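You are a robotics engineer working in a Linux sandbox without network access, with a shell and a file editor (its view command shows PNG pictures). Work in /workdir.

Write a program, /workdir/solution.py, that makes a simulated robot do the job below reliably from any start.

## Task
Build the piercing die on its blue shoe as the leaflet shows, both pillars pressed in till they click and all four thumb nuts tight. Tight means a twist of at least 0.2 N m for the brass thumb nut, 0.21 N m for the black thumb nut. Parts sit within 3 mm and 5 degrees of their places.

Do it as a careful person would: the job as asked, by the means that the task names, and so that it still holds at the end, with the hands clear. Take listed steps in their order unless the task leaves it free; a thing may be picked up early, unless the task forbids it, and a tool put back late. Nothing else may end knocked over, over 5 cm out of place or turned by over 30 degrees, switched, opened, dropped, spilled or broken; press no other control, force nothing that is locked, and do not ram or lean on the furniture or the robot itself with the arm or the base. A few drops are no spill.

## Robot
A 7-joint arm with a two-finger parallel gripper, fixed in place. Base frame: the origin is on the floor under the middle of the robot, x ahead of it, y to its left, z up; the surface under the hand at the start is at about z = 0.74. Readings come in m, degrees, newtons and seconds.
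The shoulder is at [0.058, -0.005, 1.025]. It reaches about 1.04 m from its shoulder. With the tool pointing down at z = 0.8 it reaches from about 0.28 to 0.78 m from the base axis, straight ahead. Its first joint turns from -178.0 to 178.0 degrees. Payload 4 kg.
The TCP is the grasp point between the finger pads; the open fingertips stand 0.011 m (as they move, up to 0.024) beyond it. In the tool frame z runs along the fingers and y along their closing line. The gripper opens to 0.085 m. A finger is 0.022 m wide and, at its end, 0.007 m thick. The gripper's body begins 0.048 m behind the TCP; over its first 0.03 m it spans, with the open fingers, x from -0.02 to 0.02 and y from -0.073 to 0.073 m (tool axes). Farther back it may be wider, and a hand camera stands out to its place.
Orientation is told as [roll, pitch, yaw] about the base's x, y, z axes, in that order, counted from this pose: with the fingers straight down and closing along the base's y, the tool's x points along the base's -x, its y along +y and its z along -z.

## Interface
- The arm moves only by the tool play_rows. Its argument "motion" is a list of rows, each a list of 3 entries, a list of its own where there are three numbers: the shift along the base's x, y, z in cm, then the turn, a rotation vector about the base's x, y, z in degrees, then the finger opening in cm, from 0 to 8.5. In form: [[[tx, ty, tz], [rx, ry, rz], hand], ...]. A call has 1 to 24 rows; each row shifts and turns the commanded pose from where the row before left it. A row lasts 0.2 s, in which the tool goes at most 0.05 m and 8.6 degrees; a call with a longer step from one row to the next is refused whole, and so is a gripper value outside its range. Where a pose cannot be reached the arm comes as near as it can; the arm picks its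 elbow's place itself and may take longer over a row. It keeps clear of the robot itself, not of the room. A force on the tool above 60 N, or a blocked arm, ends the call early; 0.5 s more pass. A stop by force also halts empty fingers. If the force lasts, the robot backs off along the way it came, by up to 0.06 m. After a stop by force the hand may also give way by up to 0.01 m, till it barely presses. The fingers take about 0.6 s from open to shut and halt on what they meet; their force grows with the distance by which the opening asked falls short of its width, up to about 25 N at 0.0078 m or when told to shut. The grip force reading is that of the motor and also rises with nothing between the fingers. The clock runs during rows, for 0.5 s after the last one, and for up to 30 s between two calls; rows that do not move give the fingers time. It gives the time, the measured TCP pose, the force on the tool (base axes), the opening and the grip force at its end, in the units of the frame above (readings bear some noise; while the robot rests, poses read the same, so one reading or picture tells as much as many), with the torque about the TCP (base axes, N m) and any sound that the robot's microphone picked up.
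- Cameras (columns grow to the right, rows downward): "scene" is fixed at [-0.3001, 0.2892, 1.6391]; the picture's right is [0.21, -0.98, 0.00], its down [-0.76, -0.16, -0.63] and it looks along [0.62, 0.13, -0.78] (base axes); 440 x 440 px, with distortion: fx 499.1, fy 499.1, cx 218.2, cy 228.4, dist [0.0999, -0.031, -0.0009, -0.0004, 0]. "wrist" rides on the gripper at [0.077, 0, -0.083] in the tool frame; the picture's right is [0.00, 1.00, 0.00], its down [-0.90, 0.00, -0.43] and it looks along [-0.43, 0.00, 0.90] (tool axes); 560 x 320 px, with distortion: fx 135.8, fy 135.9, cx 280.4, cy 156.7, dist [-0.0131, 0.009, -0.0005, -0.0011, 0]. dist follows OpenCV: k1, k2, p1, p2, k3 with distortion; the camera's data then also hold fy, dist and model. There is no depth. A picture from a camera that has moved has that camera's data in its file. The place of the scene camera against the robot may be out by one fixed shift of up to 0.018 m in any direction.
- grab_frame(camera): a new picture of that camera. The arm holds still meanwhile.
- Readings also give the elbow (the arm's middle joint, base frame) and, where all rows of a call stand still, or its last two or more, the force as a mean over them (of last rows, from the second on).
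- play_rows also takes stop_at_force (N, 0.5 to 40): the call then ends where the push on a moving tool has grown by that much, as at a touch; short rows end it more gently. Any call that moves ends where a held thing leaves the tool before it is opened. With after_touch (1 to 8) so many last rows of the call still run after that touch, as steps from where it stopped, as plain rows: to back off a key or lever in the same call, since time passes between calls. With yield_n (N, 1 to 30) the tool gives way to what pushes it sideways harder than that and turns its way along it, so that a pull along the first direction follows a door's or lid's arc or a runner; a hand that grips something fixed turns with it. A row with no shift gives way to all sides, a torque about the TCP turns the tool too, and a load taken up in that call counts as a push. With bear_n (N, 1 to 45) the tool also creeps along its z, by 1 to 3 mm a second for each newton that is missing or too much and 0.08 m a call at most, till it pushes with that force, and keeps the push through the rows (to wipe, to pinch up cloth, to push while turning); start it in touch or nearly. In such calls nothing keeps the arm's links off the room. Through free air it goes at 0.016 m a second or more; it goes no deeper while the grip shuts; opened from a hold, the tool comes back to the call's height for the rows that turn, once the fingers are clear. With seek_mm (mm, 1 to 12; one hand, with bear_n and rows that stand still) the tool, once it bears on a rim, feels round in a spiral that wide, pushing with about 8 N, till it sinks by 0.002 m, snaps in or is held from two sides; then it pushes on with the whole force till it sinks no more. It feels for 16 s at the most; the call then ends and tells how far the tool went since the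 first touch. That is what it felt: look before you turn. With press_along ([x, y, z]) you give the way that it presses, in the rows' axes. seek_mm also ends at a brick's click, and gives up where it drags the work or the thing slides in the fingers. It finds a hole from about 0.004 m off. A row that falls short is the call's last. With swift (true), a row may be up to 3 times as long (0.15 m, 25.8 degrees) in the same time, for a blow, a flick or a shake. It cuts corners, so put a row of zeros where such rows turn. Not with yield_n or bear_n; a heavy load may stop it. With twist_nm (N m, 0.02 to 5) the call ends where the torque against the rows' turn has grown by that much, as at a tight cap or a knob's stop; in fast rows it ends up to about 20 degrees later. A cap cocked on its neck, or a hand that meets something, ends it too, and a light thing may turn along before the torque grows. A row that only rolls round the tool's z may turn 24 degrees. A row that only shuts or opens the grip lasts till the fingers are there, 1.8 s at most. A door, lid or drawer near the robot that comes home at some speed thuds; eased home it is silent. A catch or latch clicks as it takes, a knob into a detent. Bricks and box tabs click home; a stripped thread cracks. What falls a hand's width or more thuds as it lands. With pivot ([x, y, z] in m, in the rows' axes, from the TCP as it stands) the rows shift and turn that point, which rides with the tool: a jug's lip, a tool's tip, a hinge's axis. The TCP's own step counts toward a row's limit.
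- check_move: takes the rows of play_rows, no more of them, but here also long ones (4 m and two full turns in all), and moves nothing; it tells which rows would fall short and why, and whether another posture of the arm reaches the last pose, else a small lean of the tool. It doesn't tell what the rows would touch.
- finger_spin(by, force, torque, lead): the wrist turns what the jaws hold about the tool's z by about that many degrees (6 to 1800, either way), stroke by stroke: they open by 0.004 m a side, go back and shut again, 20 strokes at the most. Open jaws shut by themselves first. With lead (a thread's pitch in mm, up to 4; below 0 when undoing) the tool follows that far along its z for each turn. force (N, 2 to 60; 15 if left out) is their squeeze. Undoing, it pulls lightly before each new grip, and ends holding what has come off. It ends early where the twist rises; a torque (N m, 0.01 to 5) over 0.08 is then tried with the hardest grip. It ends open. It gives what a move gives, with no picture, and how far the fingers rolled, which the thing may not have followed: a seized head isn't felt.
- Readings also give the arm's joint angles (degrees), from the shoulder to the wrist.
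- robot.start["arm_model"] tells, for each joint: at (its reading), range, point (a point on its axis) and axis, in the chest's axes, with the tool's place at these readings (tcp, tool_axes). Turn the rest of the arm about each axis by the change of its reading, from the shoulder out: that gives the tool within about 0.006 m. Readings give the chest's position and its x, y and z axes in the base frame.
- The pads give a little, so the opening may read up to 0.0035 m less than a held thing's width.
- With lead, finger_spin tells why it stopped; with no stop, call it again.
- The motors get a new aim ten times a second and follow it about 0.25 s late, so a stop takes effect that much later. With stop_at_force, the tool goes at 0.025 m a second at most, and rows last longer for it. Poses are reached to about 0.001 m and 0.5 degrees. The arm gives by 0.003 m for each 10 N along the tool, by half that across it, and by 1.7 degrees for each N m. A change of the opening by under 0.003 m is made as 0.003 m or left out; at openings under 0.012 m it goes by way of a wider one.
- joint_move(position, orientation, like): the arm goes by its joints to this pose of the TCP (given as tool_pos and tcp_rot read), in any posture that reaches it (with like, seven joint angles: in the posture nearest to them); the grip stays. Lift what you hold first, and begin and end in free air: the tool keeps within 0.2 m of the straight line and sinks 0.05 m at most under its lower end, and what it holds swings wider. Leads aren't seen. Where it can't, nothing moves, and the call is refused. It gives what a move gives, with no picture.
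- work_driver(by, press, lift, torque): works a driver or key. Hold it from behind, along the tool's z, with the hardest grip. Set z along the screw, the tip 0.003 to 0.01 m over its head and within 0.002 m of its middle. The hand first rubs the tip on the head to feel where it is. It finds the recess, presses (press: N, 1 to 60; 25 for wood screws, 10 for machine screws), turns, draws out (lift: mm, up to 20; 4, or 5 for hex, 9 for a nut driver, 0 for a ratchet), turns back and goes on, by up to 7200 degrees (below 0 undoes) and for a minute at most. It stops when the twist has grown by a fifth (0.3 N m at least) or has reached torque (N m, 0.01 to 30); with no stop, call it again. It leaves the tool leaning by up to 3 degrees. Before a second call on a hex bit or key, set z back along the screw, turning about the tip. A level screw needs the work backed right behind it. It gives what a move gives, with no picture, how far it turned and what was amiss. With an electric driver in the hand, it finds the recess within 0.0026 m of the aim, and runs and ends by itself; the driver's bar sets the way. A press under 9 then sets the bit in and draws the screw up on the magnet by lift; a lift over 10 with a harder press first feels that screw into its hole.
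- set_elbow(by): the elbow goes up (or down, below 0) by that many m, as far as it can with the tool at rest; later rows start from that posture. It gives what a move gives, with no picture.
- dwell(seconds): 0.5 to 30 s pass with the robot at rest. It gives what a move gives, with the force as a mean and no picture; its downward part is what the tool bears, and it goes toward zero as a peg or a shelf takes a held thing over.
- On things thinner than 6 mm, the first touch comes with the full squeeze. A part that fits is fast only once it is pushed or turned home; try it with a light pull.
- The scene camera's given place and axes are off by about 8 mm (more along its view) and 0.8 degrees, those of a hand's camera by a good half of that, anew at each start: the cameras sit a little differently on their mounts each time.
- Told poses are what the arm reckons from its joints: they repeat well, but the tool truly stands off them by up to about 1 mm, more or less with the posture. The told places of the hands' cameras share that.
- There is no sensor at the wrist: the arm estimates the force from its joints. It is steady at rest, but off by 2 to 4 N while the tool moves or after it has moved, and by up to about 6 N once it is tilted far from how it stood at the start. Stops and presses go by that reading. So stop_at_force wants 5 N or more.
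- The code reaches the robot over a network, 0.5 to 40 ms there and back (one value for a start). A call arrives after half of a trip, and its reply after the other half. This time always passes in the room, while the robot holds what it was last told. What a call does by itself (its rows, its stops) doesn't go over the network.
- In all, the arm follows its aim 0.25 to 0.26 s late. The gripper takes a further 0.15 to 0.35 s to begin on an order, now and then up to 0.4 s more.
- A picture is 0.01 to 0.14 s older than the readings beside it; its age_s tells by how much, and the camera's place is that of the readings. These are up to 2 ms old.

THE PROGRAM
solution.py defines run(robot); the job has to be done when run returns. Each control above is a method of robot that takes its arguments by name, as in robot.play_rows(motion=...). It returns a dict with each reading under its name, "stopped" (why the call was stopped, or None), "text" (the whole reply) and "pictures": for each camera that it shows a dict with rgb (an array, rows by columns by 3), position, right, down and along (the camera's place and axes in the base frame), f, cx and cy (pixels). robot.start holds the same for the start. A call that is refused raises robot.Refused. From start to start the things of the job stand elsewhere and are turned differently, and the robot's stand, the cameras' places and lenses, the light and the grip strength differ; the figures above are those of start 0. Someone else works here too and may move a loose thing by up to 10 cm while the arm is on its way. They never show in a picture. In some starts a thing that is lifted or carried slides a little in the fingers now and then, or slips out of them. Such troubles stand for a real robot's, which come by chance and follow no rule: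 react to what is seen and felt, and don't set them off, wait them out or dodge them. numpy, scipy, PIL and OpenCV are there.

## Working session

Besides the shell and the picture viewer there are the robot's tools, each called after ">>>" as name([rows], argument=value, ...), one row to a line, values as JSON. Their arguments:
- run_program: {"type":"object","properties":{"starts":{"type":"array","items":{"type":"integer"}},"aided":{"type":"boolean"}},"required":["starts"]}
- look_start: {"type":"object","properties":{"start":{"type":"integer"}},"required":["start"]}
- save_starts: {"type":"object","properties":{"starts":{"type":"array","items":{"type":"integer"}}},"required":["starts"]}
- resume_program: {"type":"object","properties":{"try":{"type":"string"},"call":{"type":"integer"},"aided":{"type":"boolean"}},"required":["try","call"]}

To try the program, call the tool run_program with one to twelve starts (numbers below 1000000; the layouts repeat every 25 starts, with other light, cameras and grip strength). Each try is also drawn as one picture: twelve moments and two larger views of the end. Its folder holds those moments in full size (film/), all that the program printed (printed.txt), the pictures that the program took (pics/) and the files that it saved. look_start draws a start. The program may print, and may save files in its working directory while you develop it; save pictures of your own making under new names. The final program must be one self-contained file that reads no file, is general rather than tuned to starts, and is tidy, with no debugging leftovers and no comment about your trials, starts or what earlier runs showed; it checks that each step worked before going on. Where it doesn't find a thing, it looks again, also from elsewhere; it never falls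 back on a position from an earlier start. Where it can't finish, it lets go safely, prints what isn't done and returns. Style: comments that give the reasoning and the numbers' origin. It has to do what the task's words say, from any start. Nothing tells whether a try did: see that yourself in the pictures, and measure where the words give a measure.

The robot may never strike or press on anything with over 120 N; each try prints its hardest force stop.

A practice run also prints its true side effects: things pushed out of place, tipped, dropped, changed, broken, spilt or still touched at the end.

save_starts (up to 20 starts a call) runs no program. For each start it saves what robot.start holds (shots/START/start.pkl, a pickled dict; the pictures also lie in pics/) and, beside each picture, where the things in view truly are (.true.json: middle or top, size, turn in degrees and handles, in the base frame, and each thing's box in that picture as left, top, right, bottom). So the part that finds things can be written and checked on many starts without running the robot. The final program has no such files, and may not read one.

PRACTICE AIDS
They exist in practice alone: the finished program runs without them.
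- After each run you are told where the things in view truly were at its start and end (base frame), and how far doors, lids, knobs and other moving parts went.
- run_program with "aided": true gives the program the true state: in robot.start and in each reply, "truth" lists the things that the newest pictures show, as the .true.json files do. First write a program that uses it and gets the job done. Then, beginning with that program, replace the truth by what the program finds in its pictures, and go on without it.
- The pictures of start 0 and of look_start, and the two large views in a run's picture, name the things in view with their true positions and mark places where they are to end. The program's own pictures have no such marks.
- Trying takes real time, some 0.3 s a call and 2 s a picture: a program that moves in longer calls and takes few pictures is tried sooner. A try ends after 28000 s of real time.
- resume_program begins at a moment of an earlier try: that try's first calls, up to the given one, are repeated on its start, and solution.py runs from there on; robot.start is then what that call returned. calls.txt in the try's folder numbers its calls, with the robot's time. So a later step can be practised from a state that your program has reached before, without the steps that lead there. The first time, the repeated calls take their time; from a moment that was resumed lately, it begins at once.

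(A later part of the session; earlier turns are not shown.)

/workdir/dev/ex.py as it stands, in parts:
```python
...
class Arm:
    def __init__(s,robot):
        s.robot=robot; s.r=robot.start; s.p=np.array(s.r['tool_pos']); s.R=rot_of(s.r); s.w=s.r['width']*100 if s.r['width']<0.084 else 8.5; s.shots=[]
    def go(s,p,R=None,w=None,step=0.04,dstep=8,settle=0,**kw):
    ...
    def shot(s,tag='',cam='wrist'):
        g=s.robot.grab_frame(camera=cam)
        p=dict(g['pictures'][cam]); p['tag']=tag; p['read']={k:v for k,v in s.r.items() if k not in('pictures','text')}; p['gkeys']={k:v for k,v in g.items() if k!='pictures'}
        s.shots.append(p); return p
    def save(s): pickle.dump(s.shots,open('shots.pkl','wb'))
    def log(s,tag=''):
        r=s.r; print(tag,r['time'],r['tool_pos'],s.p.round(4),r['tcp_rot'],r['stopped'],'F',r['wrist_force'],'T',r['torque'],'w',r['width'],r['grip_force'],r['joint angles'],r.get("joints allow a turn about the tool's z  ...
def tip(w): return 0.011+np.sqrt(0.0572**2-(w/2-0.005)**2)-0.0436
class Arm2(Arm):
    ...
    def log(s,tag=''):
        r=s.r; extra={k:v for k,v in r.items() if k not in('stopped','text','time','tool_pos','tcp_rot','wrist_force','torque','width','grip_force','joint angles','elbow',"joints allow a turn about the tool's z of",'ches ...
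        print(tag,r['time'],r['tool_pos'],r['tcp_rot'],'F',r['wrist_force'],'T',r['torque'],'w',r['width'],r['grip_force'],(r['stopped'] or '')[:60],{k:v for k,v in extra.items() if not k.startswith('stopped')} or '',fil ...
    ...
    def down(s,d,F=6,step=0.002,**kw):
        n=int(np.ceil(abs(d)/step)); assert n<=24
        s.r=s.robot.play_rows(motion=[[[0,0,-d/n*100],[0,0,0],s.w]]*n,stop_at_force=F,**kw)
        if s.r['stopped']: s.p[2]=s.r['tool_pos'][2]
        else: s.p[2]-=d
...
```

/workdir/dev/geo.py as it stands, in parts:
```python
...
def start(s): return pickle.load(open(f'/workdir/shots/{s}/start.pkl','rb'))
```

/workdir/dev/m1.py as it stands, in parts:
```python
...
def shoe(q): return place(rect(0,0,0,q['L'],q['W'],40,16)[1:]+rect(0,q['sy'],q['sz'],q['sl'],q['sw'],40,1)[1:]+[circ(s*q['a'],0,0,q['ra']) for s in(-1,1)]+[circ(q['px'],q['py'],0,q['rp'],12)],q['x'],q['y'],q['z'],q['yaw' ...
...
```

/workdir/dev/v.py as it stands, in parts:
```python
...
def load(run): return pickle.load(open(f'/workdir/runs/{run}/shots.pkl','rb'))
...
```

```bash
cd /workdir
mkdir -p dev/src; cat > dev/src/a_head.py <<'E'
"""Builds the piercing die on its blue shoe, in the order of the leaflet."""
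import cv2
import numpy as np
from scipy import ndimage
from scipy.optimize import least_squares
from scipy.spatial.transform import Rotation

MM = 0.001
UP = np.array([0.0, 0.0, 1.0])
TOOL_DOWN = np.diag([-1.0, 1.0, -1.0])  # the tool's axes at roll = pitch = yaw = 0


class Trouble(Exception):
    """A step did not work out; the text says why."""


def unit(v):
    v = np.asarray(v, float)
    return v / np.maximum(np.linalg.norm(v, axis=-1, keepdims=True), 1e-12)


def wrap(degrees):
    return (degrees + 180.0) % 360.0 - 180.0


def turn(axis, degrees):
    return Rotation.from_rotvec(unit(axis) * np.radians(degrees)).as_matrix()


def heading(v):
    return np.degrees(np.arctan2(v[1], v[0]))


def bearing(degrees):
    return np.array([np.cos(np.radians(degrees)), np.sin(np.radians(degrees)), 0.0])


def angle_between(a, b):
    return np.degrees(np.arccos(np.clip(unit(a) @ unit(b), -1, 1)))


def swing(a, b):
    """The smallest rotation that takes direction a to direction b."""
    axis = np.cross(a, b)
    if np.linalg.norm(axis) < 1e-9:
        axis = np.cross(a, [0.6, 0.8, 0.0])
    return turn(axis, angle_between(a, b))


class Pose:
    """A rigid placement: rotation R, then shift p."""

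    def __init__(self, p=(0, 0, 0), R=np.eye(3)):
        self.p, self.R = np.array(p, float), np.array(R, float)

    def __call__(self, points):
        return np.asarray(points, float) @ self.R.T + self.p

    def __matmul__(self, other):
        return Pose(self(other.p), self.R @ other.R)

    def inv(self):
        return Pose(-self.R.T @ self.p, self.R.T)

    def shifted(self, by):
        return Pose(self.p + by, self.R)

    def raised(self, by):
        return self.shifted(UP * by)

    def at_height(self, z):
        return self.raised(z - self.p[2])

    def nudged(self, step):
        """Shifted by step[:3] and turned by the rotation vector step[3:], both in its own axes."""
        return self @ Pose(step[:3], Rotation.from_rotvec(step[3:]).as_matrix())

    def angle_to(self, other):
        return np.degrees(Rotation.from_matrix(other.R @ self.R.T).magnitude())

    @property
    def axis(self):
        return self.R[:, 2]

    @property
    def yaw(self):
        return heading(self.R[:, 0])

    @property
    def tilt(self):
        return angle_between(self.axis, UP)


def level(p, yaw=0.0):
    return Pose(p, turn(UP, yaw))
E
cat > dev/src/b_arm.py <<'E'
# ---------------------------------------------------------------------------------------------
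# The arm
# ---------------------------------------------------------------------------------------------

CAMERA_AT = np.array([0.077, 0.0, -0.083])  # in the tool frame
FULL_OPEN = 0.085
WRIST_RANGE = 140.0  # the last joint has +-175 degrees; the elbow's swing uses up to 30 of them


def fingertip(width):
    """How far the fingertips stand beyond the TCP. They ride on a 57 mm link, which gives the
    11 mm (open) to 24 mm (nearly shut) of the data sheet."""
    return np.sqrt(0.0572 ** 2 - (width / 2 - 0.005) ** 2) - 0.0326


def tool_pose(p, yaw, pitch=0.0):
    """Fingers down. A positive pitch swings the fingertips towards the camera's side."""
    return Pose(p, turn(UP, yaw) @ turn([0, 1, 0], pitch) @ TOOL_DOWN)


def tool_yaw(pose):
    """The yaw of a tool whose closing line is about level."""
    return heading(pose.R[:, 1]) - 90.0


def wrist_angle(pose):
    """About what the last joint reads in this pose: 0 with the camera facing away from the base."""
    wrist = pose.p - 0.31 * pose.axis
    return wrap(tool_yaw(pose) - heading(wrist) - 180.0)


class Arm:
    """Moves to absolute poses by way of the relative rows, and keeps track of the commanded pose."""

    def __init__(self, robot):
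        self.robot = robot
        self.opening = FULL_OPEN
        self._take(robot.start, 1.0)

    def _take(self, reply, trust, aim=None):
        """Notes a reply. The joints stick and slip by 0.5 mm round the commanded pose, so after a
        plain move the reading only gets a share (trust) in the estimate of that pose."""
        self.reply = reply
        rotation = Rotation.from_euler("xyz", reply["tcp_rot"], degrees=True).as_matrix()
        self.pose = Pose(reply["tool_pos"], rotation @ TOOL_DOWN)
        self.width = reply["width"]
        self.force = np.array(reply.get("mean force", reply["wrist_force"]), float)
        self.stopped = reply["stopped"]
        self.heard = str(reply.get("sound", ""))
        if aim is None or self.stopped or np.linalg.norm(aim.p - self.pose.p) > 4 * MM:
            self.aim = self.pose
        else:
            lag = Rotation.from_matrix(self.pose.R @ aim.R.T).as_rotvec()
            self.aim = Pose(aim.p + trust * (self.pose.p - aim.p),
                            Rotation.from_rotvec(trust * lag).as_matrix() @ aim.R)

    def _rows(self, poses):
        rows, last = [], self.aim
        for pose in poses:
            spin = np.degrees(Rotation.from_matrix(pose.R @ last.R.T).as_rotvec())
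            rows.append([((pose.p - last.p) * 100).tolist(), spin.tolist(), self.opening * 100])
            last = pose
        return rows

    def play(self, poses, trust=0.35, **options):
        """Runs through the poses, a row each. True if nothing stopped it."""
        for first in range(0, len(poses), 24):
            part = poses[first:first + 24]
            self._take(self.robot.play_rows(motion=self._rows(part), **options), trust, part[-1])
            if self.stopped:
                return False
        return True

    @staticmethod
    def line(start, end, step, spin=None, pivot=(0, 0, 0)):
        """Poses from start to end, at most step and 8 degrees apart. The yaw changes by spin (the
        short way if None), and the tool point `pivot` keeps to a straight line."""
        if spin is None:
            spin = wrap(tool_yaw(end) - tool_yaw(start))
        rest = Rotation.from_matrix(start.R.T @ turn(UP, -spin) @ end.R).as_rotvec()
        a, b = start(pivot), end(pivot)
        count = max(1, int(np.ceil(max(np.linalg.norm(b - a) / step,
                                       (abs(spin) + np.degrees(np.linalg.norm(rest))) / 8.0) - 1e-6)))
        poses = []
        for t in np.arange(1, count + 1) / count:
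            R = turn(UP, spin * t) @ start.R @ Rotation.from_rotvec(rest * t).as_matrix()
            poses.append(Pose(a + (b - a) * t - R @ np.asarray(pivot, float), R))
        return poses

    def spin_to(self, end):
        """The change of yaw that reaches `end` without crossing the last joint's stop."""
        joint = self.reply["joint angles"][6]
        now = joint + wrap(wrist_angle(self.aim) - joint)
        short = wrap(tool_yaw(end) - tool_yaw(self.aim))
        return short + 360.0 * np.round((wrist_angle(end) - now - short) / 360.0)

    def move(self, end, step=0.04, **options):
        """A straight move. True if it ran to its end."""
        return self.play(self.line(self.aim, end, step), **options)

    def feel(self, shift, force=6.0, step=2 * MM):
        """Moves by shift till the push has grown by force. True if it met something."""
        self.move(self.aim.shifted(np.asarray(shift, float)), step, trust=0.2, stop_at_force=force)
        return bool(self.stopped)

    def seek(self, reach_mm, force):
        """Bears down and feels round for a hole."""
        self._take(self.robot.play_rows(motion=self._rows([self.aim] * 3), bear_n=force, seek_mm=reach_mm,
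                                        press_along=[0, 0, -1]), 1.0)

    def grip(self, opening):
        self.opening = float(np.clip(opening, 0.0, FULL_OPEN))
        self.play([self.aim], trust=0.0)

    def spin_nut(self, degrees, torque, pitch_mm):
        self._take(self.robot.finger_spin(by=degrees, force=15, torque=torque, lead=pitch_mm), 1.0)
        self.opening = self.width

    def rest(self, seconds=0.5):
        self._take(self.robot.dwell(seconds=seconds), 0.0, self.aim)
E
cat > dev/ex2.py <<'E'
import pickle
for f in ('a_head','b_arm'): exec(open(f'/workdir/dev/src/{f}.py').read())
SH=level([0.51425,0.06943,0.774],np.degrees(-1.57308))
class X(Arm):
    def __init__(s,robot):
        super().__init__(robot); s.f=open('log.txt','w'); s.shots=[]; s.opening=s.width if s.reply['grip_force']<10 else 0; s.T=s.pose
    def log(s,tag):
        r=s.reply; extra={k:v for k,v in r.items() if k not in('stopped','text','time','tool_pos','tcp_rot','wrist_force','torque','width','grip_force','joint angles','elbow',"joints allow a turn about the tool's z of",'chest position','chest axes','pictures','mean force') and not k.startswith('stopped')}
        print(tag,r['time'],'off',((s.pose.p-s.T.p)*1000).round(1),r['tcp_rot'],'F',s.force.round(1),'w',r['width'],(r['stopped'] or '').replace('the force on the tool changed by as much as was asked','force')[:70],extra or '',file=s.f,flush=True)
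    def shot(s,tag='',cam='wrist'):
        p=dict(s.robot.grab_frame(camera=cam)['pictures'][cam]); p['tag']=tag; p['read']={k:v for k,v in s.reply.items() if k not in('pictures','text')}; s.shots.append(p); pickle.dump(s.shots,open('shots.pkl','wb'))
    def hop(s,T,z):
        z=max(z,s.aim.p[2]); s.move(s.aim.at_height(z)); E=T.at_height(z)
        assert s.play(s.line(s.aim,E,0.04,s.spin_to(E))), s.stopped
        assert np.linalg.norm(s.pose.p-E.p)<0.005
    def pick(s,P,yaw,w,depth,tag,z=0.95):
        P=np.array(P); s.opening=w+0.014; s.T=T=tool_pose(P+[0,0,fingertip(w)-depth],yaw); s.hop(T,z)
        s.move(T.raised(depth+0.01)); s.shot(tag+' above'); s.move(T,0.01); s.grip(0); s.log(tag+' grip'); s.at=s.pose.p-P; s.yaw=yaw
        assert s.width>0.003
        s.move(T.raised(0.025),0.01); s.move(T.raised(0.08)); s.rest(); s.log('held'); s.shot(tag+' held')
    def put(s,H,yaw,travel,tag,F=6,z=0.95):
        s.T=T=tool_pose(np.array(H)+turn(UP,yaw-s.yaw)@s.at,yaw); s.hop(T,z); s.move(T.raised(travel+0.012),0.02); s.move(T.raised(travel+0.004),0.02); s.log(tag+' over'); s.shot(tag+' over')
        s.feel([0,0,-travel-0.008],F); s.log('down')
    def sk(s,tol=0.002,F=12):
        if s.pose.p[2]-s.T.p[2]>tol: s.seek(3,F); s.log('seek'); return True
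    def release(s,tag='',up=0.03):
        s.grip(s.width+0.008); s.log('open'); s.move(s.aim.raised(up),0.01); s.shot(tag+' after')
E
cat > solution.py <<'E'
import sys; sys.path.insert(0,'/workdir/dev')
from ex2 import *
def run(robot):
    a=X(robot)
    a.spin_nut(900,0.28,1.25); a.log('spin')
    a.move(a.aim.raised(0.03))
    for P,x in (([0.5943,0.3344,0.887],0.1),([0.5943,0.4044,0.887],-0.1)):
        a.pick(P,180,0.018,0.045,'pillar',z=1.0)
        a.put(SH([x,0,0.105]),180,0.022,'pillar',z=1.0)
        a.sk(0.012,8)
        for F in (12,20,30):
            a.feel([0,0,-0.012],F,0.001); a.log(f'press{F}')
        a.release('pillar',0.06)
    for P,x in (([0.5359,-0.1796,0.807],0.1),([0.3682,-0.2426,0.807],-0.1)):
        a.pick(P,180,0.031,0.02,'spring',z=1.0)
        a.put(SH([x,0,0.06]),180,0.105,'spring',z=1.0)
        a.sk(0.012,8)
        a.release('spring',0.08)
E
grep -n finger_spin runs/011_start10/calls.txt
```

```text
206:206 289.6 s finger_spin
208:208 348.0 s finger_spin
210:210 414.6 s finger_spin
229:229 496.9 s finger_spin
231:231 556.0 s finger_spin
```

>>> resume_program(try="runs/011_start10", call=231)

```text
start 10: the program ran to its end; ended at 752 s after 88 calls; force stops 0; side effects: none; picture: runs/012_start10/film.png
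truly, at the start (base frame, m): die spring middle [0.369, -0.242, 0.779], turned 110.0 degrees; die spring middle [0.537, -0.179, 0.779], turned 116.0 degrees; die block middle [0.423, 0.288, 0.76], turned 96.0 degrees; stripper plate middle [0.342, 0.448, 0.758], turned -7.0 degrees; punch holder middle [0.355, 0.07, 0.775], turned -90.0 degrees; shank plate middle [0.329, -0.14, 0.779], turned 85.0 degrees; stop pin middle [0.595, 0.27, 0.785], turned -90.0 degrees; die button middle [0.468, -0.105, 0.76], turned 103.0 degrees; piercing punch middle [0.525, 0.41, 0.785], turned -90.0 degrees; die button middle [0.624, 0.135, 0.76], turned 28.0 degrees; piercing punch middle [0.525, 0.35, 0.785], turned -90.0 degrees; die button middle [0.496, -0.302, 0.76], turned -45.0 degrees; piercing punch middle [0.525, 0.29, 0.785], turned -90.0 degrees; guide pillar middle [0.595, 0.405, 0.825], turned -90.0 degrees; guide pillar middle [0.595, 0.335, 0.825], turned -90.0 degrees; brass thumb nut middle [0.589, -0.104, 0.759], turned -153.0 degrees
truly, at the end (base frame, m): die spring middle [0.515, 0.17, 0.807], turned 109.0 degrees; die spring middle [0.515, -0.03, 0.807], turned 115.0 degrees; die block middle [0.515, 0.07, 0.782], turned 90.0 degrees; stripper plate middle [0.515, 0.071, 0.796], turned -90.0 degrees; punch holder middle [0.355, 0.07, 0.775], turned -90.0 degrees; shank plate middle [0.329, -0.14, 0.779], turned 85.0 degrees; stop pin middle [0.547, 0.07, 0.777], turned -96.0 degrees; piercing punch middle [0.525, 0.41, 0.785], turned -90.0 degrees; piercing punch middle [0.525, 0.35, 0.785], turned -90.0 degrees; piercing punch middle [0.525, 0.29, 0.785], turned -90.0 degrees; guide pillar middle [0.515, 0.17, 0.818], turned -90.0 degrees; guide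 pillar middle [0.515, -0.03, 0.818], turned -90.0 degrees; brass thumb nut middle [0.515, 0.02, 0.81], turned -144.0 degrees; brass thumb nut middle [0.515, 0.12, 0.81], turned -53.0 degrees; black thumb nut middle [0.271, -0.14, 0.752], turned -90.0 degrees; black thumb nut middle [0.526, -0.113, 0.759], turned 127.0 degrees
```

```bash
cd /workdir; d=$(ls -d runs/* | tail -1); cat $d/log.txt | cut -c1-230; tail -1 $d/calls.txt
```

```text
spin 618.2 off [-0.2 -0.4 -1.2] [-0.1, -0.7, 163.9] F [ 1.3 -2.3  1.1] w 0.0376 the twist at the wrist rose to the torque asked for {'fingers rolled': 540.0, 'strokes': 6}
pillar grip 625.8 off [-0.2 -0.4  0. ] [0.2, 0.1, 179.9] F [ 1.  -1.5  1.3] w 0.0189  
held 628.8 off [ 0.3 -0.2 79.4] [0.1, 0.1, 179.9] F [-0.3 -1.3 -2.8] w 0.0189  
pillar over 634.9 off [ 0.2 -0.  26. ] [-0.2, -0.3, 180.0] F [ 1.3 -1.9 -1.4] w 0.0189  
down 638.5 off [0.2 0.1 1.2] [-0.2, -0.3, 180.0] F [ 1.1 -2.6 -0.3] w 0.0189 stopped in row 15: force; the commanded pose now lies on the row's lin 
press12 640.5 off [ 0.5 -0.   1.1] [-0.2, -0.3, 180.0] F [ 0.9 -2.9 -0.4] w 0.0189 stopped in row 7: force; the commanded pose now lies on the row's line 
press20 643.3 off [ 0.2  0.8 -0.5] [-0.1, -0.3, -180.0] F [-0.5 -1.2 -1. ] w 0.0189 stopped in row 12: force; the commanded pose now lies on the row's lin {'heard': 'snap'}
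press30 646.3 off [ 0.2  0.9 -0.5] [-0.1, -0.1, -180.0] F [-5.3 -1.7 21.9] w 0.0189  
open 648.1 off [ 0.1  0.9 -0.4] [0.0, -0.2, -180.0] F [ 1.3 -2.5  0.5] w 0.0272  
pillar grip 658.5 off [0.1 0.4 0. ] [0.0, 0.0, -180.0] F [ 0.7 -2.4  0. ] w 0.0189  
held 661.5 off [-0.1 -0.1 79.4] [-0.1, 0.0, -180.0] F [ 0.7 -1.6 -2.6] w 0.0189  
pillar over 667.3 off [ 0.1  0.1 26.3] [-0.1, 0.0, -180.0] F [ 0.9 -1.1 -3.3] w 0.0189  
down 670.7 off [ 0.1 -0.2  1.1] [-0.1, 0.0, -180.0] F [ 1.4 -2.1 -1.5] w 0.0189 stopped in row 14: force; the commanded pose now lies on the row's lin 
press12 672.7 off [ 0.4 -0.2  1.1] [-0.1, 0.0, -180.0] F [ 1.  -2.5 -1.1] w 0.0189 stopped in row 8: force; the commanded pose now lies on the row's line 
press20 675.7 off [ 0.  -0.2 -0.1] [0.0, 0.2, 180.0] F [-1.4 -2.3 -1.7] w 0.0189 stopped in row 12: force; the commanded pose now lies on the row's lin {'heard': 'snap'}
press30 678.6 off [-0.1 -0.2 -0.1] [0.0, 0.4, 180.0] F [-4.9 -4.3 20.6] w 0.0189  
open 680.9 off [-0.1 -0.2 -0.1] [0.0, 0.3, 180.0] F [ 1.2 -1.7 -0.1] w 0.0272  
spring grip 691.8 off [ 0.4 -0.2  0.2] [0.1, -0.2, -179.9] F [ 1.1 -3.   1.1] w 0.0312  
held 694.8 off [ 0.   0.2 79.6] [0.1, -0.2, -179.9] F [ 1.5 -2.7 -0.6] w 0.0312  
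spring over 700.6 off [  0.3   0.2 108.7] [-0.2, -0.2, 180.0] F [ 0.2 -0.5  1.8] w 0.0312  
down 713.7 off [-0.   0.4  0. ] [0.1, 0.2, -180.0] F [ 2.5 -3.4  1.1] w 0.0312 stopped in row 9: force; the commanded pose now lies on the row's line 
open 715.1 off [0.1 0.3 0. ] [-0.2, -0.2, -180.0] F [ 1.6 -3.4  0.5] w 0.0396  
spring grip 725.6 off [ 0.4 -0.2 -0.1] [-0.2, 0.0, -180.0] F [ 0.8 -1.4  1.4] w 0.0304  
held 728.6 off [ 0.   0.1 79.9] [0.3, -0.2, 180.0] F [ 1.6  0.3 -1.9] w 0.0304  
spring over 735.8 off [ -0.4   0.4 109.4] [0.0, 0.2, 179.9] F [-0.1 -0.5 -0.6] w 0.0304  
down 749.0 off [-0.1  0.7 -0.1] [0.0, 0.1, 179.9] F [ 1.  -1.7  2. ] w 0.0304 stopped in row 9: force; the commanded pose now lies on the row's line 
open 750.1 off [-0.1  0.7 -0.1] [0.0, 0.1, 179.9] F [ 1.1 -1.6  2. ] w 0.0387  
319 752.2 s grab_frame
```

```bash
cd /workdir
sed -i 's/self.heard = str(reply.get("sound", ""))/self.heard = str(reply.get("heard", ""))/' dev/src/b_arm.py
sed -i "s/print(tag,r\['time'\],/print(tag,r['time'],round(time.time()-T0),/; s/^import pickle/import pickle,time; T0=time.time()/" dev/ex2.py
cat > solution.py <<'E'
import sys; sys.path.insert(0,'/workdir/dev')
from ex2 import *
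def run(robot):
    a=X(robot)
    a.pick([0.3542,0.0694,0.770],90,0.046,0.014,'holder',z=0.96)
    a.put(SH([0,0,0.0605+0.018]),90,0.045,'holder',z=0.96); a.sk(0.004); a.release('holder',0.05)
    for y,x in ((0.2893,0.026),(0.3493,0),(0.4093,-0.026)):
        a.pick([0.5244,y,0.818],90,0.013,0.009,'punch',z=0.97)
        a.put(SH([x,0,0.0785+0.009]),90,0.06,'punch',z=0.97)
        if a.sk(0.004,8): a.sk(0.004,8)
        a.release('punch',0.04)
    a.pick([0.32801,-0.14067,0.7725],np.degrees(1.48241),0.036,0.012,'shank',z=0.96)
    a.put(SH([0,0,0.0785+0.0205]),90,0.03,'shank',z=0.96); a.sk(0.003); a.release('shank',0.06)
    a.pick([0.5253,-0.1136,0.766],180,0.028,0.009,'nut',z=0.97)
    a.put(SH([0.05,0,0.0785+0.0205+0.014]),305,0.012,'nut',z=0.97)
    P=a.pose.p.copy(); done=0
    for k in range(10):
        a.move(a.aim.at_height(P[2]-0.00125*done/360-0.001))
        n=12
        a.play([Pose(a.aim.p,turn(UP,-23.5*(i+1))@a.aim.R) for i in range(n)],twist_nm=0.2); a.log(f"fwd j7 {a.reply['joint angles'][6]} T {a.reply['torque']}")
        if a.stopped: break
        done+=n*23.5
        a.grip(0.036); a.play([Pose(a.aim.p,turn(UP,23.5*(i+1))@a.aim.R) for i in range(n)]); a.log('back'); a.grip(0)
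    a.spin_nut(90,0.28,1.25); a.log('spin')
    a.move(a.aim.raised(0.04)); a.shot('end'); a.shot('end','scene')
E
```

```text
(no output)
```

>>> resume_program(try="runs/012_start10", call=319)

```text
start 10: the program ran to its end; ended at 1000 s after 156 calls; force stops 0; side effects: none; picture: runs/013_start10/film.png
truly, at the start (base frame, m): die spring middle [0.369, -0.242, 0.779], turned 110.0 degrees; die spring middle [0.537, -0.179, 0.779], turned 116.0 degrees; die block middle [0.423, 0.288, 0.76], turned 96.0 degrees; stripper plate middle [0.342, 0.448, 0.758], turned -7.0 degrees; punch holder middle [0.355, 0.07, 0.775], turned -90.0 degrees; shank plate middle [0.329, -0.14, 0.779], turned 85.0 degrees; stop pin middle [0.595, 0.27, 0.785], turned -90.0 degrees; die button middle [0.468, -0.105, 0.76], turned 103.0 degrees; piercing punch middle [0.525, 0.41, 0.785], turned -90.0 degrees; die button middle [0.624, 0.135, 0.76], turned 28.0 degrees; piercing punch middle [0.525, 0.35, 0.785], turned -90.0 degrees; die button middle [0.496, -0.302, 0.76], turned -45.0 degrees; piercing punch middle [0.525, 0.29, 0.785], turned -90.0 degrees; guide pillar middle [0.595, 0.405, 0.825], turned -90.0 degrees; guide pillar middle [0.595, 0.335, 0.825], turned -90.0 degrees; brass thumb nut middle [0.589, -0.104, 0.759], turned -153.0 degrees
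truly, at the end (base frame, m): die spring middle [0.515, 0.17, 0.807], turned 109.0 degrees; die spring middle [0.515, -0.03, 0.807], turned 115.0 degrees; die block middle [0.515, 0.07, 0.782], turned 90.0 degrees; stripper plate middle [0.515, 0.071, 0.796], turned -90.0 degrees; punch holder middle [0.515, 0.07, 0.857], turned -90.0 degrees; shank plate middle [0.515, 0.07, 0.88], turned 90.0 degrees; stop pin middle [0.547, 0.07, 0.777], turned -96.0 degrees; guide pillar middle [0.515, 0.17, 0.818], turned -90.0 degrees; guide pillar middle [0.515, -0.03, 0.818], turned -90.0 degrees; brass thumb nut middle [0.515, 0.02, 0.81], turned -144.0 degrees; brass thumb nut middle [0.515, 0.12, 0.81], turned -53.0 degrees; black thumb nut middle [0.27, -0.14, 0.752], turned -90.0 degrees; black thumb nut middle [0.516, 0.02, 0.879], turned -128.0 degrees; die shoe middle [0.515, 0.07, 0.781], turned -90.0 degrees; die parts board middle [0.465, 0.07, 0.761], turned -90.0 degrees; piercing die leaflet middle [0.808, 0.074, 0.873], turned -82.0 degrees
```

```bash
cd /workdir; d=$(ls -d runs/* | tail -1); cat $d/log.txt | cut -c1-200 | sed 's/; the commanded pose.*//'; tail -1 $d/calls.txt
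```

```text
holder grip 760.1 490 off [ 0.1  0.3 -0.1] [-0.1, 0.0, 89.9] F [ 1.7 -1.2  1.9] w 0.046  
held 763.2 495 off [ 0.2 -0.4 80.1] [0.1, -0.3, 89.9] F [-0.1 -1.2 -5.5] w 0.046  
holder over 767.5 502 off [-0.9 -0.  48.9] [0.0, -0.2, 90.2] F [ 0.4 -1.9 -4.6] w 0.046  
down 774.1 519 off [ 0.1 -0.2 -0.1] [0.0, -0.1, 90.2] F [ 0.4 -2.9 -4.8] w 0.046 stopped in row 3: force
open 775.3 522 off [-0.1  0.5  0. ] [0.0, -0.1, 90.2] F [ 0.3 -2.7 -1.1] w 0.0536  
punch grip 782.6 529 off [ 0.4 -0.3  0.3] [0.1, 0.1, 90.2] F [ 0.9 -0.3  1.9] w 0.0127  
held 785.6 532 off [-0.5 -0.2 80.3] [0.1, 0.1, 90.1] F [ 1.9 -1.8  0. ] w 0.0127  
punch over 790.1 538 off [ 0.3 -0.  64.4] [-0.1, 0.0, 89.8] F [ 1.1 -2.8  1.9] w 0.0127  
down 798.0 552 off [ 0.4 -0.   0.7] [-0.1, 0.0, 89.8] F [-1.3 -1.2  3.7] w 0.0127 stopped in row 10: force
open 799.1 554 off [ 0.4 -0.   0.6] [-0.1, 0.0, 89.8] F [-1.1 -1.2  3.4] w 0.0204  
punch grip 808.1 562 off [ 0.2  0.5 -0.2] [-0.2, 0.1, 90.2] F [ 0.7 -2.8  1.9] w 0.0127  
held 811.2 566 off [-0.5  0.1 80.3] [-0.1, 0.1, 89.7] F [ 1.8 -1.1  0.2] w 0.0127  
punch over 816.6 572 off [-0.3 -0.1 63.6] [0.1, 0.1, 90.2] F [ 0.4 -1.4  0.5] w 0.0127  
down 824.5 590 off [0.  0.4 0.5] [0.1, 0.1, 90.2] F [ 1.4 -1.3  3. ] w 0.0127 stopped in row 10: force
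open 825.6 592 off [0.  0.4 0.5] [0.1, 0.1, 90.2] F [ 1.2 -1.2  2.7] w 0.0216  
punch grip 834.6 600 off [ 0.  -0.2 -0.3] [-0.1, -0.1, 90.1] F [-0.3 -2.3  2.1] w 0.0127  
held 837.8 604 off [-0.2 -0.4 80.1] [-0.1, -0.1, 90.1] F [ 1.8 -2.3  0.5] w 0.0127  
punch over 842.6 610 off [-0.   0.2 63.7] [0.0, -0.1, 90.2] F [ 1.1 -1.8  0.1] w 0.0127  
down 850.7 624 off [ 0.6 -0.1  0.4] [0.0, -0.1, 90.1] F [ 0.5 -0.8  1.9] w 0.0127 stopped in row 10: force
open 852.1 626 off [ 0.7 -0.1  0.4] [0.0, -0.1, 90.1] F [ 0.6 -0.7  1.6] w 0.0204  
shank grip 860.8 636 off [-0.1 -0.3 -0.1] [-0.2, 0.3, 84.6] F [ 1.6 -1.5  2.2] w 0.036  
held 863.9 640 off [ 0.2 -0.  80. ] [-0.1, 0.0, 85.1] F [ 0.7 -0.7 -2.8] w 0.036  
shank over 870.4 649 off [-0.2  0.2 33.8] [0.0, -0.1, 89.8] F [ 0.4 -1.5  0.3] w 0.036  
down 875.0 664 off [ 0.   0.  -0.2] [-0.1, 0.3, 89.8] F [ 0.1 -1.8 -0.5] w 0.036 stopped in row 19: force
open 876.1 666 off [ 0.   0.  -0.2] [-0.4, -0.1, 89.8] F [ 0.2 -1.7  1.2] w 0.0445  
nut grip 885.9 679 off [-0.1 -0.6  1.4] [-0.5, 0.1, 180.0] F [ 0.7 -4.9  4.9] w 0.03  
held 888.9 684 off [ 0.   0.7 79.2] [0.2, 0.1, 179.9] F [-0.4 -0.8 -1. ] w 0.03  
nut over 897.4 693 off [-0.2 -0.3 16.7] [0.3, -0.1, -55.0] F [ 0.4 -0.2  2.8] w 0.03  
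down 899.6 698 off [0.4 0.1 6.8] [0.0, -0.1, -55.0] F [ 0.6 -1.   2.5] w 0.03 stopped in row 8: force
fwd j7 -108.4 T [0.28, -0.24, 0.15] 905.6 717 off [0.1 0.5 6. ] [0.0, -0.1, 23.1] F [-1.9  0.4  1.1] w 0.03  
back 910.9 722 off [ 0.6 -0.7  5.6] [0.0, 0.0, -54.7] F [ 0.3 -0.9 -0.6] w 0.036  
fwd j7 -111.1 T [0.3, 0.05, 0.09] 917.3 745 off [-0.5  0.2  5.1] [-0.2, -0.1, 23.1] F [-0.7 -0.7  1.3] w 0.0296  
back 922.5 750 off [-0.2 -0.7  4. ] [-0.1, -0.1, -54.5] F [ 0.7 -1.   1.9] w 0.0356  
fwd j7 -111.2 T [0.27, 0.08, 0.19] 928.6 773 off [0.  0.3 4.4] [-0.1, 0.0, 23.1] F [-0.7 -0.8  2.5] w 0.0289  
back 934.0 780 off [-0.1 -0.1  3.1] [0.2, 0.0, -54.7] F [ 0.6 -1.7  0.3] w 0.0356  
fwd j7 -109.2 T [0.0, -0.26, 0.22] 940.0 805 off [-0.4 -0.1  3.7] [-0.2, -0.2, 23.1] F [-0.6 -1.1  3.1] w 0.0289  
back 945.4 812 off [-0.1 -0.2  2.2] [-0.2, 0.1, -54.7] F [ 1.5 -0.6  0.9] w 0.0356  
fwd j7 -109.3 T [0.37, 0.03, 0.16] 951.5 834 off [-0.1  0.3  2.1] [-0.1, 0.0, 23.2] F [-0.3 -2.   4. ] w 0.0293  
back 957.1 839 off [ 0.2 -0.7  1.4] [0.0, 0.1, -54.6] F [ 0.5 -2.2  1.5] w 0.036  
fwd j7 -108.3 T [0.27, 0.08, 0.34] 963.2 865 off [-0.2  0.4  0.7] [-0.2, -0.1, 23.3] F [-0.4 -0.4  1.2] w 0.0296  
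back 968.6 871 off [-0.3 -0.1  0.5] [0.1, 0.2, -54.7] F [ 0.9 -0.4  1.7] w 0.0356  
fwd j7 -108.2 T [0.3, -0.17, 0.2] 977.3 910 off [-0.5  0.1  0. ] [-0.2, -0.3, 23.2] F [-0.3 -0.4  2. ] w 0.03  
back 982.5 917 off [-0.2 -1.   0.6] [0.2, 0.1, -54.7] F [ 0.5 -1.9  0.7] w 0.036  
fwd j7 -51.9 T [0.19, 0.21, -0.02] 987.9 939 off [ 0.  -0.5 -0.7] [-0.3, 0.0, 101.9] F [ 1.5 -1.5  0.1] w 0.0283 stopped in row 10: the torque grew by the amount asked; the commanded  
spin 999.5 971 off [ 0.2 -1.  -0.7] [-0.4, 0.0, 88.7] F [-0.4  0.7  0.5] w 0.0436 the twist at the wrist rose to the torque asked for {'fingers rolled': 1.0, 'strokes': 2}
475 1000.4 s grab_frame
```

```bash
cd /workdir
cat > dev/src/c_view.py <<'E'
# ---------------------------------------------------------------------------------------------
# Pictures
# ---------------------------------------------------------------------------------------------


def box_corners(x, y, z):
    return np.array([[a, b, c] for a in x for b in y for c in z], float)


def finger_boxes(width):
    """Boxes (x, y and z range, tool frame) round one finger and its links, from the data sheet
    and the hand camera's own view of them."""
    inner, tip = width / 2, fingertip(width)
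    return [((-0.011, 0.011), (inner, inner + 0.0075), (tip - 0.019, tip)),
            ((-0.012, 0.012), (inner, inner + 0.015), (tip - 0.036, tip - 0.019)),
            ((-0.0195, 0.0195), (inner, inner + 0.031), (tip - 0.060, tip - 0.038)),
            ((-0.02, 0.02), (0.0, 0.063 + 0.12 * width), (-0.085, -0.048))]


class View:
    """One picture with its camera. `mount` corrects the told place of the hand camera."""

    def __init__(self, picture, tool=None, width=FULL_OPEN, mount=None):
        self.rgb = np.ascontiguousarray(picture["rgb"][..., :3])
        u, _, vt = np.linalg.svd(np.array([picture["right"], picture["down"], picture["along"]], float).T)
        self.told = Pose(picture["position"], u @ vt)
        self.focal = np.array([picture["f"], picture.get("fy", picture["f"])], float)
        self.centre = np.array([picture["cx"], picture["cy"]], float)
        self.dist = np.array(picture.get("dist", np.zeros(5)), float)
        self.tool, self.width = tool, width
        self.size = np.array(self.rgb.shape[1::-1])
        self.remount(np.zeros(6) if mount is None else mount)

    def remount(self, mount):
        self.camera = self.told.nudged(mount)
        self.free = np.zeros(self.rgb.shape[:2], np.uint8)  # where the gripper hides nothing
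        self.free[2:-2, 2:-2] = 1
        if self.tool is None:
            return
        for x, y, z in finger_boxes(self.width):
            for side in (1, -1):
                corners = self.project(self.tool(box_corners(x, side * np.array(y), z)), lens=False)
                hull = cv2.convexHull(np.clip(corners, -2000, 2000).astype(np.int32))
                cv2.fillConvexPoly(self.free, hull, 0)
        self.free[int(self.centre[1] + 0.68 * self.focal[1]):] = 0
        self.free = cv2.erode(self.free, np.ones((5, 5), np.uint8))

    def project(self, points, camera=None, lens=True):
        camera = camera or self.camera
        q = (np.asarray(points, float) - camera.p) @ camera.R
        xy = q[..., :2] / np.maximum(q[..., 2:], 1e-3)
        if lens:
            x, y = xy[..., 0], xy[..., 1]
            r2 = x * x + y * y
            k1, k2, p1, p2 = self.dist[:4]
            held = np.minimum(r2, 1.2 * np.sum((self.size / 2 / self.focal) ** 2))  # the polynomial folds back far outside
            gain = 1 + k1 * held + k2 * held * held
            xy = np.stack([x * gain + 2 * p1 * x * y + p2 * (held + 2 * np.minimum(x * x, held)),
                           y * gain + 2 * p2 * x * y + p1 * (held + 2 * np.minimum(y * y, held))], -1)
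        return xy * self.focal + self.centre

    def rays(self, pixels):
        matrix = np.array([[self.focal[0], 0, self.centre[0]], [0, self.focal[1], self.centre[1]], [0, 0, 1]])
        xy = cv2.undistortPoints(np.asarray(pixels, float).reshape(-1, 1, 2), matrix, self.dist)[:, 0]
        return unit(np.c_[xy, np.ones(len(xy))] @ self.camera.R.T)

    def onto(self, pixels, z):
        """Where the pixels' rays meet the level plane at z."""
        rays = self.rays(pixels)
        return self.camera.p + rays * ((z - self.camera.p[2]) / np.minimum(rays[:, 2:], -1e-3))

    def sample(self, pixels, image=None, how=cv2.INTER_LINEAR):
        """The image's values at pixels of shape (rows, columns, 2) or (n, 2)."""
        image = self.rgb.astype(np.float32) if image is None else image
        grid = np.clip(pixels, -1e4, 1e4).astype(np.float32)
        if grid.ndim == 2:
            return cv2.remap(image, grid[None], None, how)[0]
        return cv2.remap(image, grid, None, how)

    def sees(self, pixels):
        return self.sample(pixels, self.free, cv2.INTER_NEAREST) > 0

    def pixel_size(self, point):
        return np.linalg.norm(point - self.camera.p) / self.focal[0]


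class Grid:
    """A level map: cell (row, column) lies at frame([column, row] * cell - half)."""

    def __init__(self, frame, half, cell):
        self.frame, self.cell = frame, cell
        self.half = np.round(np.array(half) / cell) * cell
        x, y = (np.arange(-h, h + cell / 2, cell) for h in self.half)
        self.local = np.stack(np.meshgrid(x, y), -1)

    def points(self, z):
        points = self.local @ self.frame.R[:, :2].T + self.frame.p
        points[..., 2] = z
        return points

    def at(self, column_row, z):
        return self.frame(np.r_[np.array(column_row) * self.cell - self.half, 0.0]) * [1, 1, 0] + z * UP

    def warp(self, view, image, z):
        """The image as if it were painted on the level plane at z, and where that is in view."""
        pixels = view.project(self.points(z))
        return view.sample(pixels, image), view.sees(pixels)


def ramp(value, low, high):
    return np.clip((value - low) / (high - low), 0, 1).astype(np.float32)


def blueness(rgb):
    """Above 0 on blue paint, about -0.05 on steel and -0.25 on wood, whatever the brightness."""
    rgb = rgb.astype(np.float32)
    return (rgb[..., 2] - rgb[..., 0]) / (rgb.sum(-1) + 20)


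def best_match(grid, z, layers, paint, reach, yaws):
    """Slides a pattern over the maps in `layers`. paint(x, y) gives one weight map for each
    layer, in the thing's own axes. Returns the best pose and its score."""
    steps = np.arange(-int(reach / grid.cell), int(reach / grid.cell) + 1) * grid.cell
    u, v = np.meshgrid(steps, steps)
    best = (None, -np.inf)
    for yaw in yaws:
        c, s = bearing(yaw)[:2]
        weights = paint(c * u + s * v, c * v - s * u)
        score = sum(cv2.filter2D(layer, -1, weight.astype(np.float32), borderType=cv2.BORDER_CONSTANT)
                    for layer, weight in zip(layers, weights))
        _, top, _, cell = cv2.minMaxLoc(score)
        if top > best[1]:
            best = (level(grid.at(cell, z), grid.frame.yaw + yaw), top)
    return best


def mean_over(mask):
    return mask / max(mask.sum(), 1)


def inside(x, y, length, width, margin=0.0):
    return (np.abs(x) < length / 2 + margin) & (np.abs(y) < width / 2 + margin)
E
cat > dev/src/s_tmp.py <<'E'
SHOE_TOP=0.774
def spot_shoe(view, centre, half, cell):
    """The best place for a blue slab with a yellow stripe along its front edge."""
    def paint(x, y):
        slab = inside(x, y, 0.25, 0.11)
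        stripe = inside(x, y + 0.0485, 0.229, 0.007)
        rim = inside(x, y, 0.25, 0.11, 0.018) & ~slab
        return [mean_over(slab & (y > -0.042)) - 0.6 * mean_over(rim) - 0.5 * mean_over(stripe)
                + 0.5 * mean_over(inside(x, y + 0.0385, 0.229, 0.007))]
    grid = Grid(level(centre), half, cell)
    blue, seen = grid.warp(view, ramp(blueness(view.rgb), -0.04, 0.04), SHOE_TOP)
    return best_match(grid, SHOE_TOP, [blue * seen], paint, 0.16, np.arange(0, 360, 5))
E
cat > dev/t1.py <<'E'
import pickle,time,json
for f in ('a_head','b_arm','c_view','s_tmp'): exec(open(f'/workdir/dev/src/{f}.py').read())
for s in range(40):
    d=pickle.load(open(f'/workdir/shots/{s}/start.pkl','rb'))
    pin=[t for c in('scene','wrist') for t in json.load(open(f'/workdir/shots/{s}/pics/000_{c}.true.json'))['things'] if t['name']=='stop pin'][0]
    T=level(pin['centre'],pin['yaw'])@Pose([0.2,-0.08,0])
    t=time.time(); v=View(d['pictures']['scene']); P,sc=spot_shoe(v,[0.35,0,0],(0.6,0.85),0.004)
    w=View(d['pictures']['wrist'],tool_pose(d['tool_pos'],0)); Q,sq=spot_shoe(w,[0.35,0,0],(0.6,0.85),0.004)
    print(s,((P.p-T.p)[:2]*1000).round(),round(wrap(P.yaw-T.yaw)),round(sc,2),'|',((Q.p-T.p)[:2]*1000).round(),round(wrap(Q.yaw-T.yaw)),round(sq,2),round(time.time()-t,1),end=' ;; ' if s%2==0 else '\n')
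E
python3 dev/t1.py
```

```text
0 [20. -2.] -180 1.37 | [ 0. 14.] -180 1.4 0.9 ;; 1 [-12.  66.] -180 1.32 | [-4. -2.] 0 1.36 0.9
2 [-6.  2.] 0 1.37 | [-2.  6.] 0 1.28 0.8 ;; 3 [31. 20.] -180 1.33 | [-5.  4.] 0 1.46 0.9
4 [7. 2.] -180 1.38 | [-1.  2.] 0 1.47 0.8 ;; 5 [39. 14.] -180 1.3 | [ -61. -678.] 90 1.19 0.8
6 [27.  2.] -180 1.4 | [-9. -2.] 0 1.46 0.9 ;; 7 [ 9. -1.] -180 1.42 | [-7.  3.] 0 1.37 0.9
8 [ 3. 10.] -180 1.32 | [-1. -6.] 0 1.39 0.8 ;; 9 [ 11. -14.] -180 1.34 | [3. 2.] 0 1.45 0.8
10 [ 7. -2.] -180 1.33 | [-1. -2.] 0 1.13 0.8 ;; 11 [ -1. -14.] -180 1.34 | [ 3. -2.] 0 1.37 0.9
12 [1. 3.] 0 1.34 | [-3. -9.] 0 1.41 0.9 ;; 13 [25. 34.] -180 1.44 | [ 9. 10.] -180 1.39 0.8
14 [-7. 14.] -180 1.33 | [-7.  2.] 0 1.31 0.8 ;; 15 [1. 7.] -180 1.34 | [ 9. 11.] -180 1.42 0.8
16 [ 6. 46.] -180 1.31 | [-2.  6.] 0 1.31 0.9 ;; 17 [-1. 13.] -180 1.34 | [-1. -3.] 0 1.42 0.9
18 [ 5. 22.] 0 1.38 | [ 5. 18.] -180 1.34 0.9 ;; 19 [ -6. -14.] 0 1.43 | [-2.  6.] -180 1.33 0.9
20 [ -1. -20.] -180 1.35 | [11. -8.] -180 1.43 0.9 ;; 21 [ 5. 10.] -180 1.36 | [1. 6.] 0 1.38 0.9
22 [-10. -11.] -180 1.34 | [2. 1.] 0 1.46 0.9 ;; 23 [34. 14.] -180 1.33 | [ 2. -6.] 0 1.29 0.9
24 [-10.   2.] 0 1.41 | [-14.   2.] 0 1.32 0.9 ;; 25 [12. 10.] -180 1.38 | [4. 6.] -180 1.39 0.9
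26 [-4.  6.] 0 1.37 | [ 4. 10.] -180 1.39 0.9 ;; 27 [ 2. 22.] -180 1.36 | [ 2. -2.] 0 1.43 0.9
28 [-17.   0.] 0 1.39 | [ 7. -4.] 0 1.42 0.9 ;; 29 [-17.   6.] 0 1.37 | [-1. -2.] 0 1.46 0.9
30 [ 7. 22.] 0 1.41 | [ 3. -2.] 0 1.4 0.8 ;; 31 [ 7. 10.] 0 1.42 | [ 3. -2.] 0 1.31 0.9
32 [5. 3.] -180 1.34 | [-15.  -1.] 0 1.33 0.9 ;; 33 [35.  6.] -180 1.34 | [-1. -2.] 0 1.45 0.9
34 [ 23. -22.] -180 1.38 | [ 7. -2.] 0 1.45 0.8 ;; 35 [ 31. -22.] -180 1.35 | [ 7. 10.] -180 1.41 0.9
36 [11. 10.] 0 1.39 | [  3. -10.] 0 1.48 0.9 ;; 37 [-19.  11.] 0 1.41 | [1. 3.] -180 1.37 0.9
38 [9. 2.] -180 1.42 | [ 5. 18.] -180 1.39 0.9 ;; 39 [17. 10.] -180 1.39 | [ 5. 10.] 0 1.36 0.9
```

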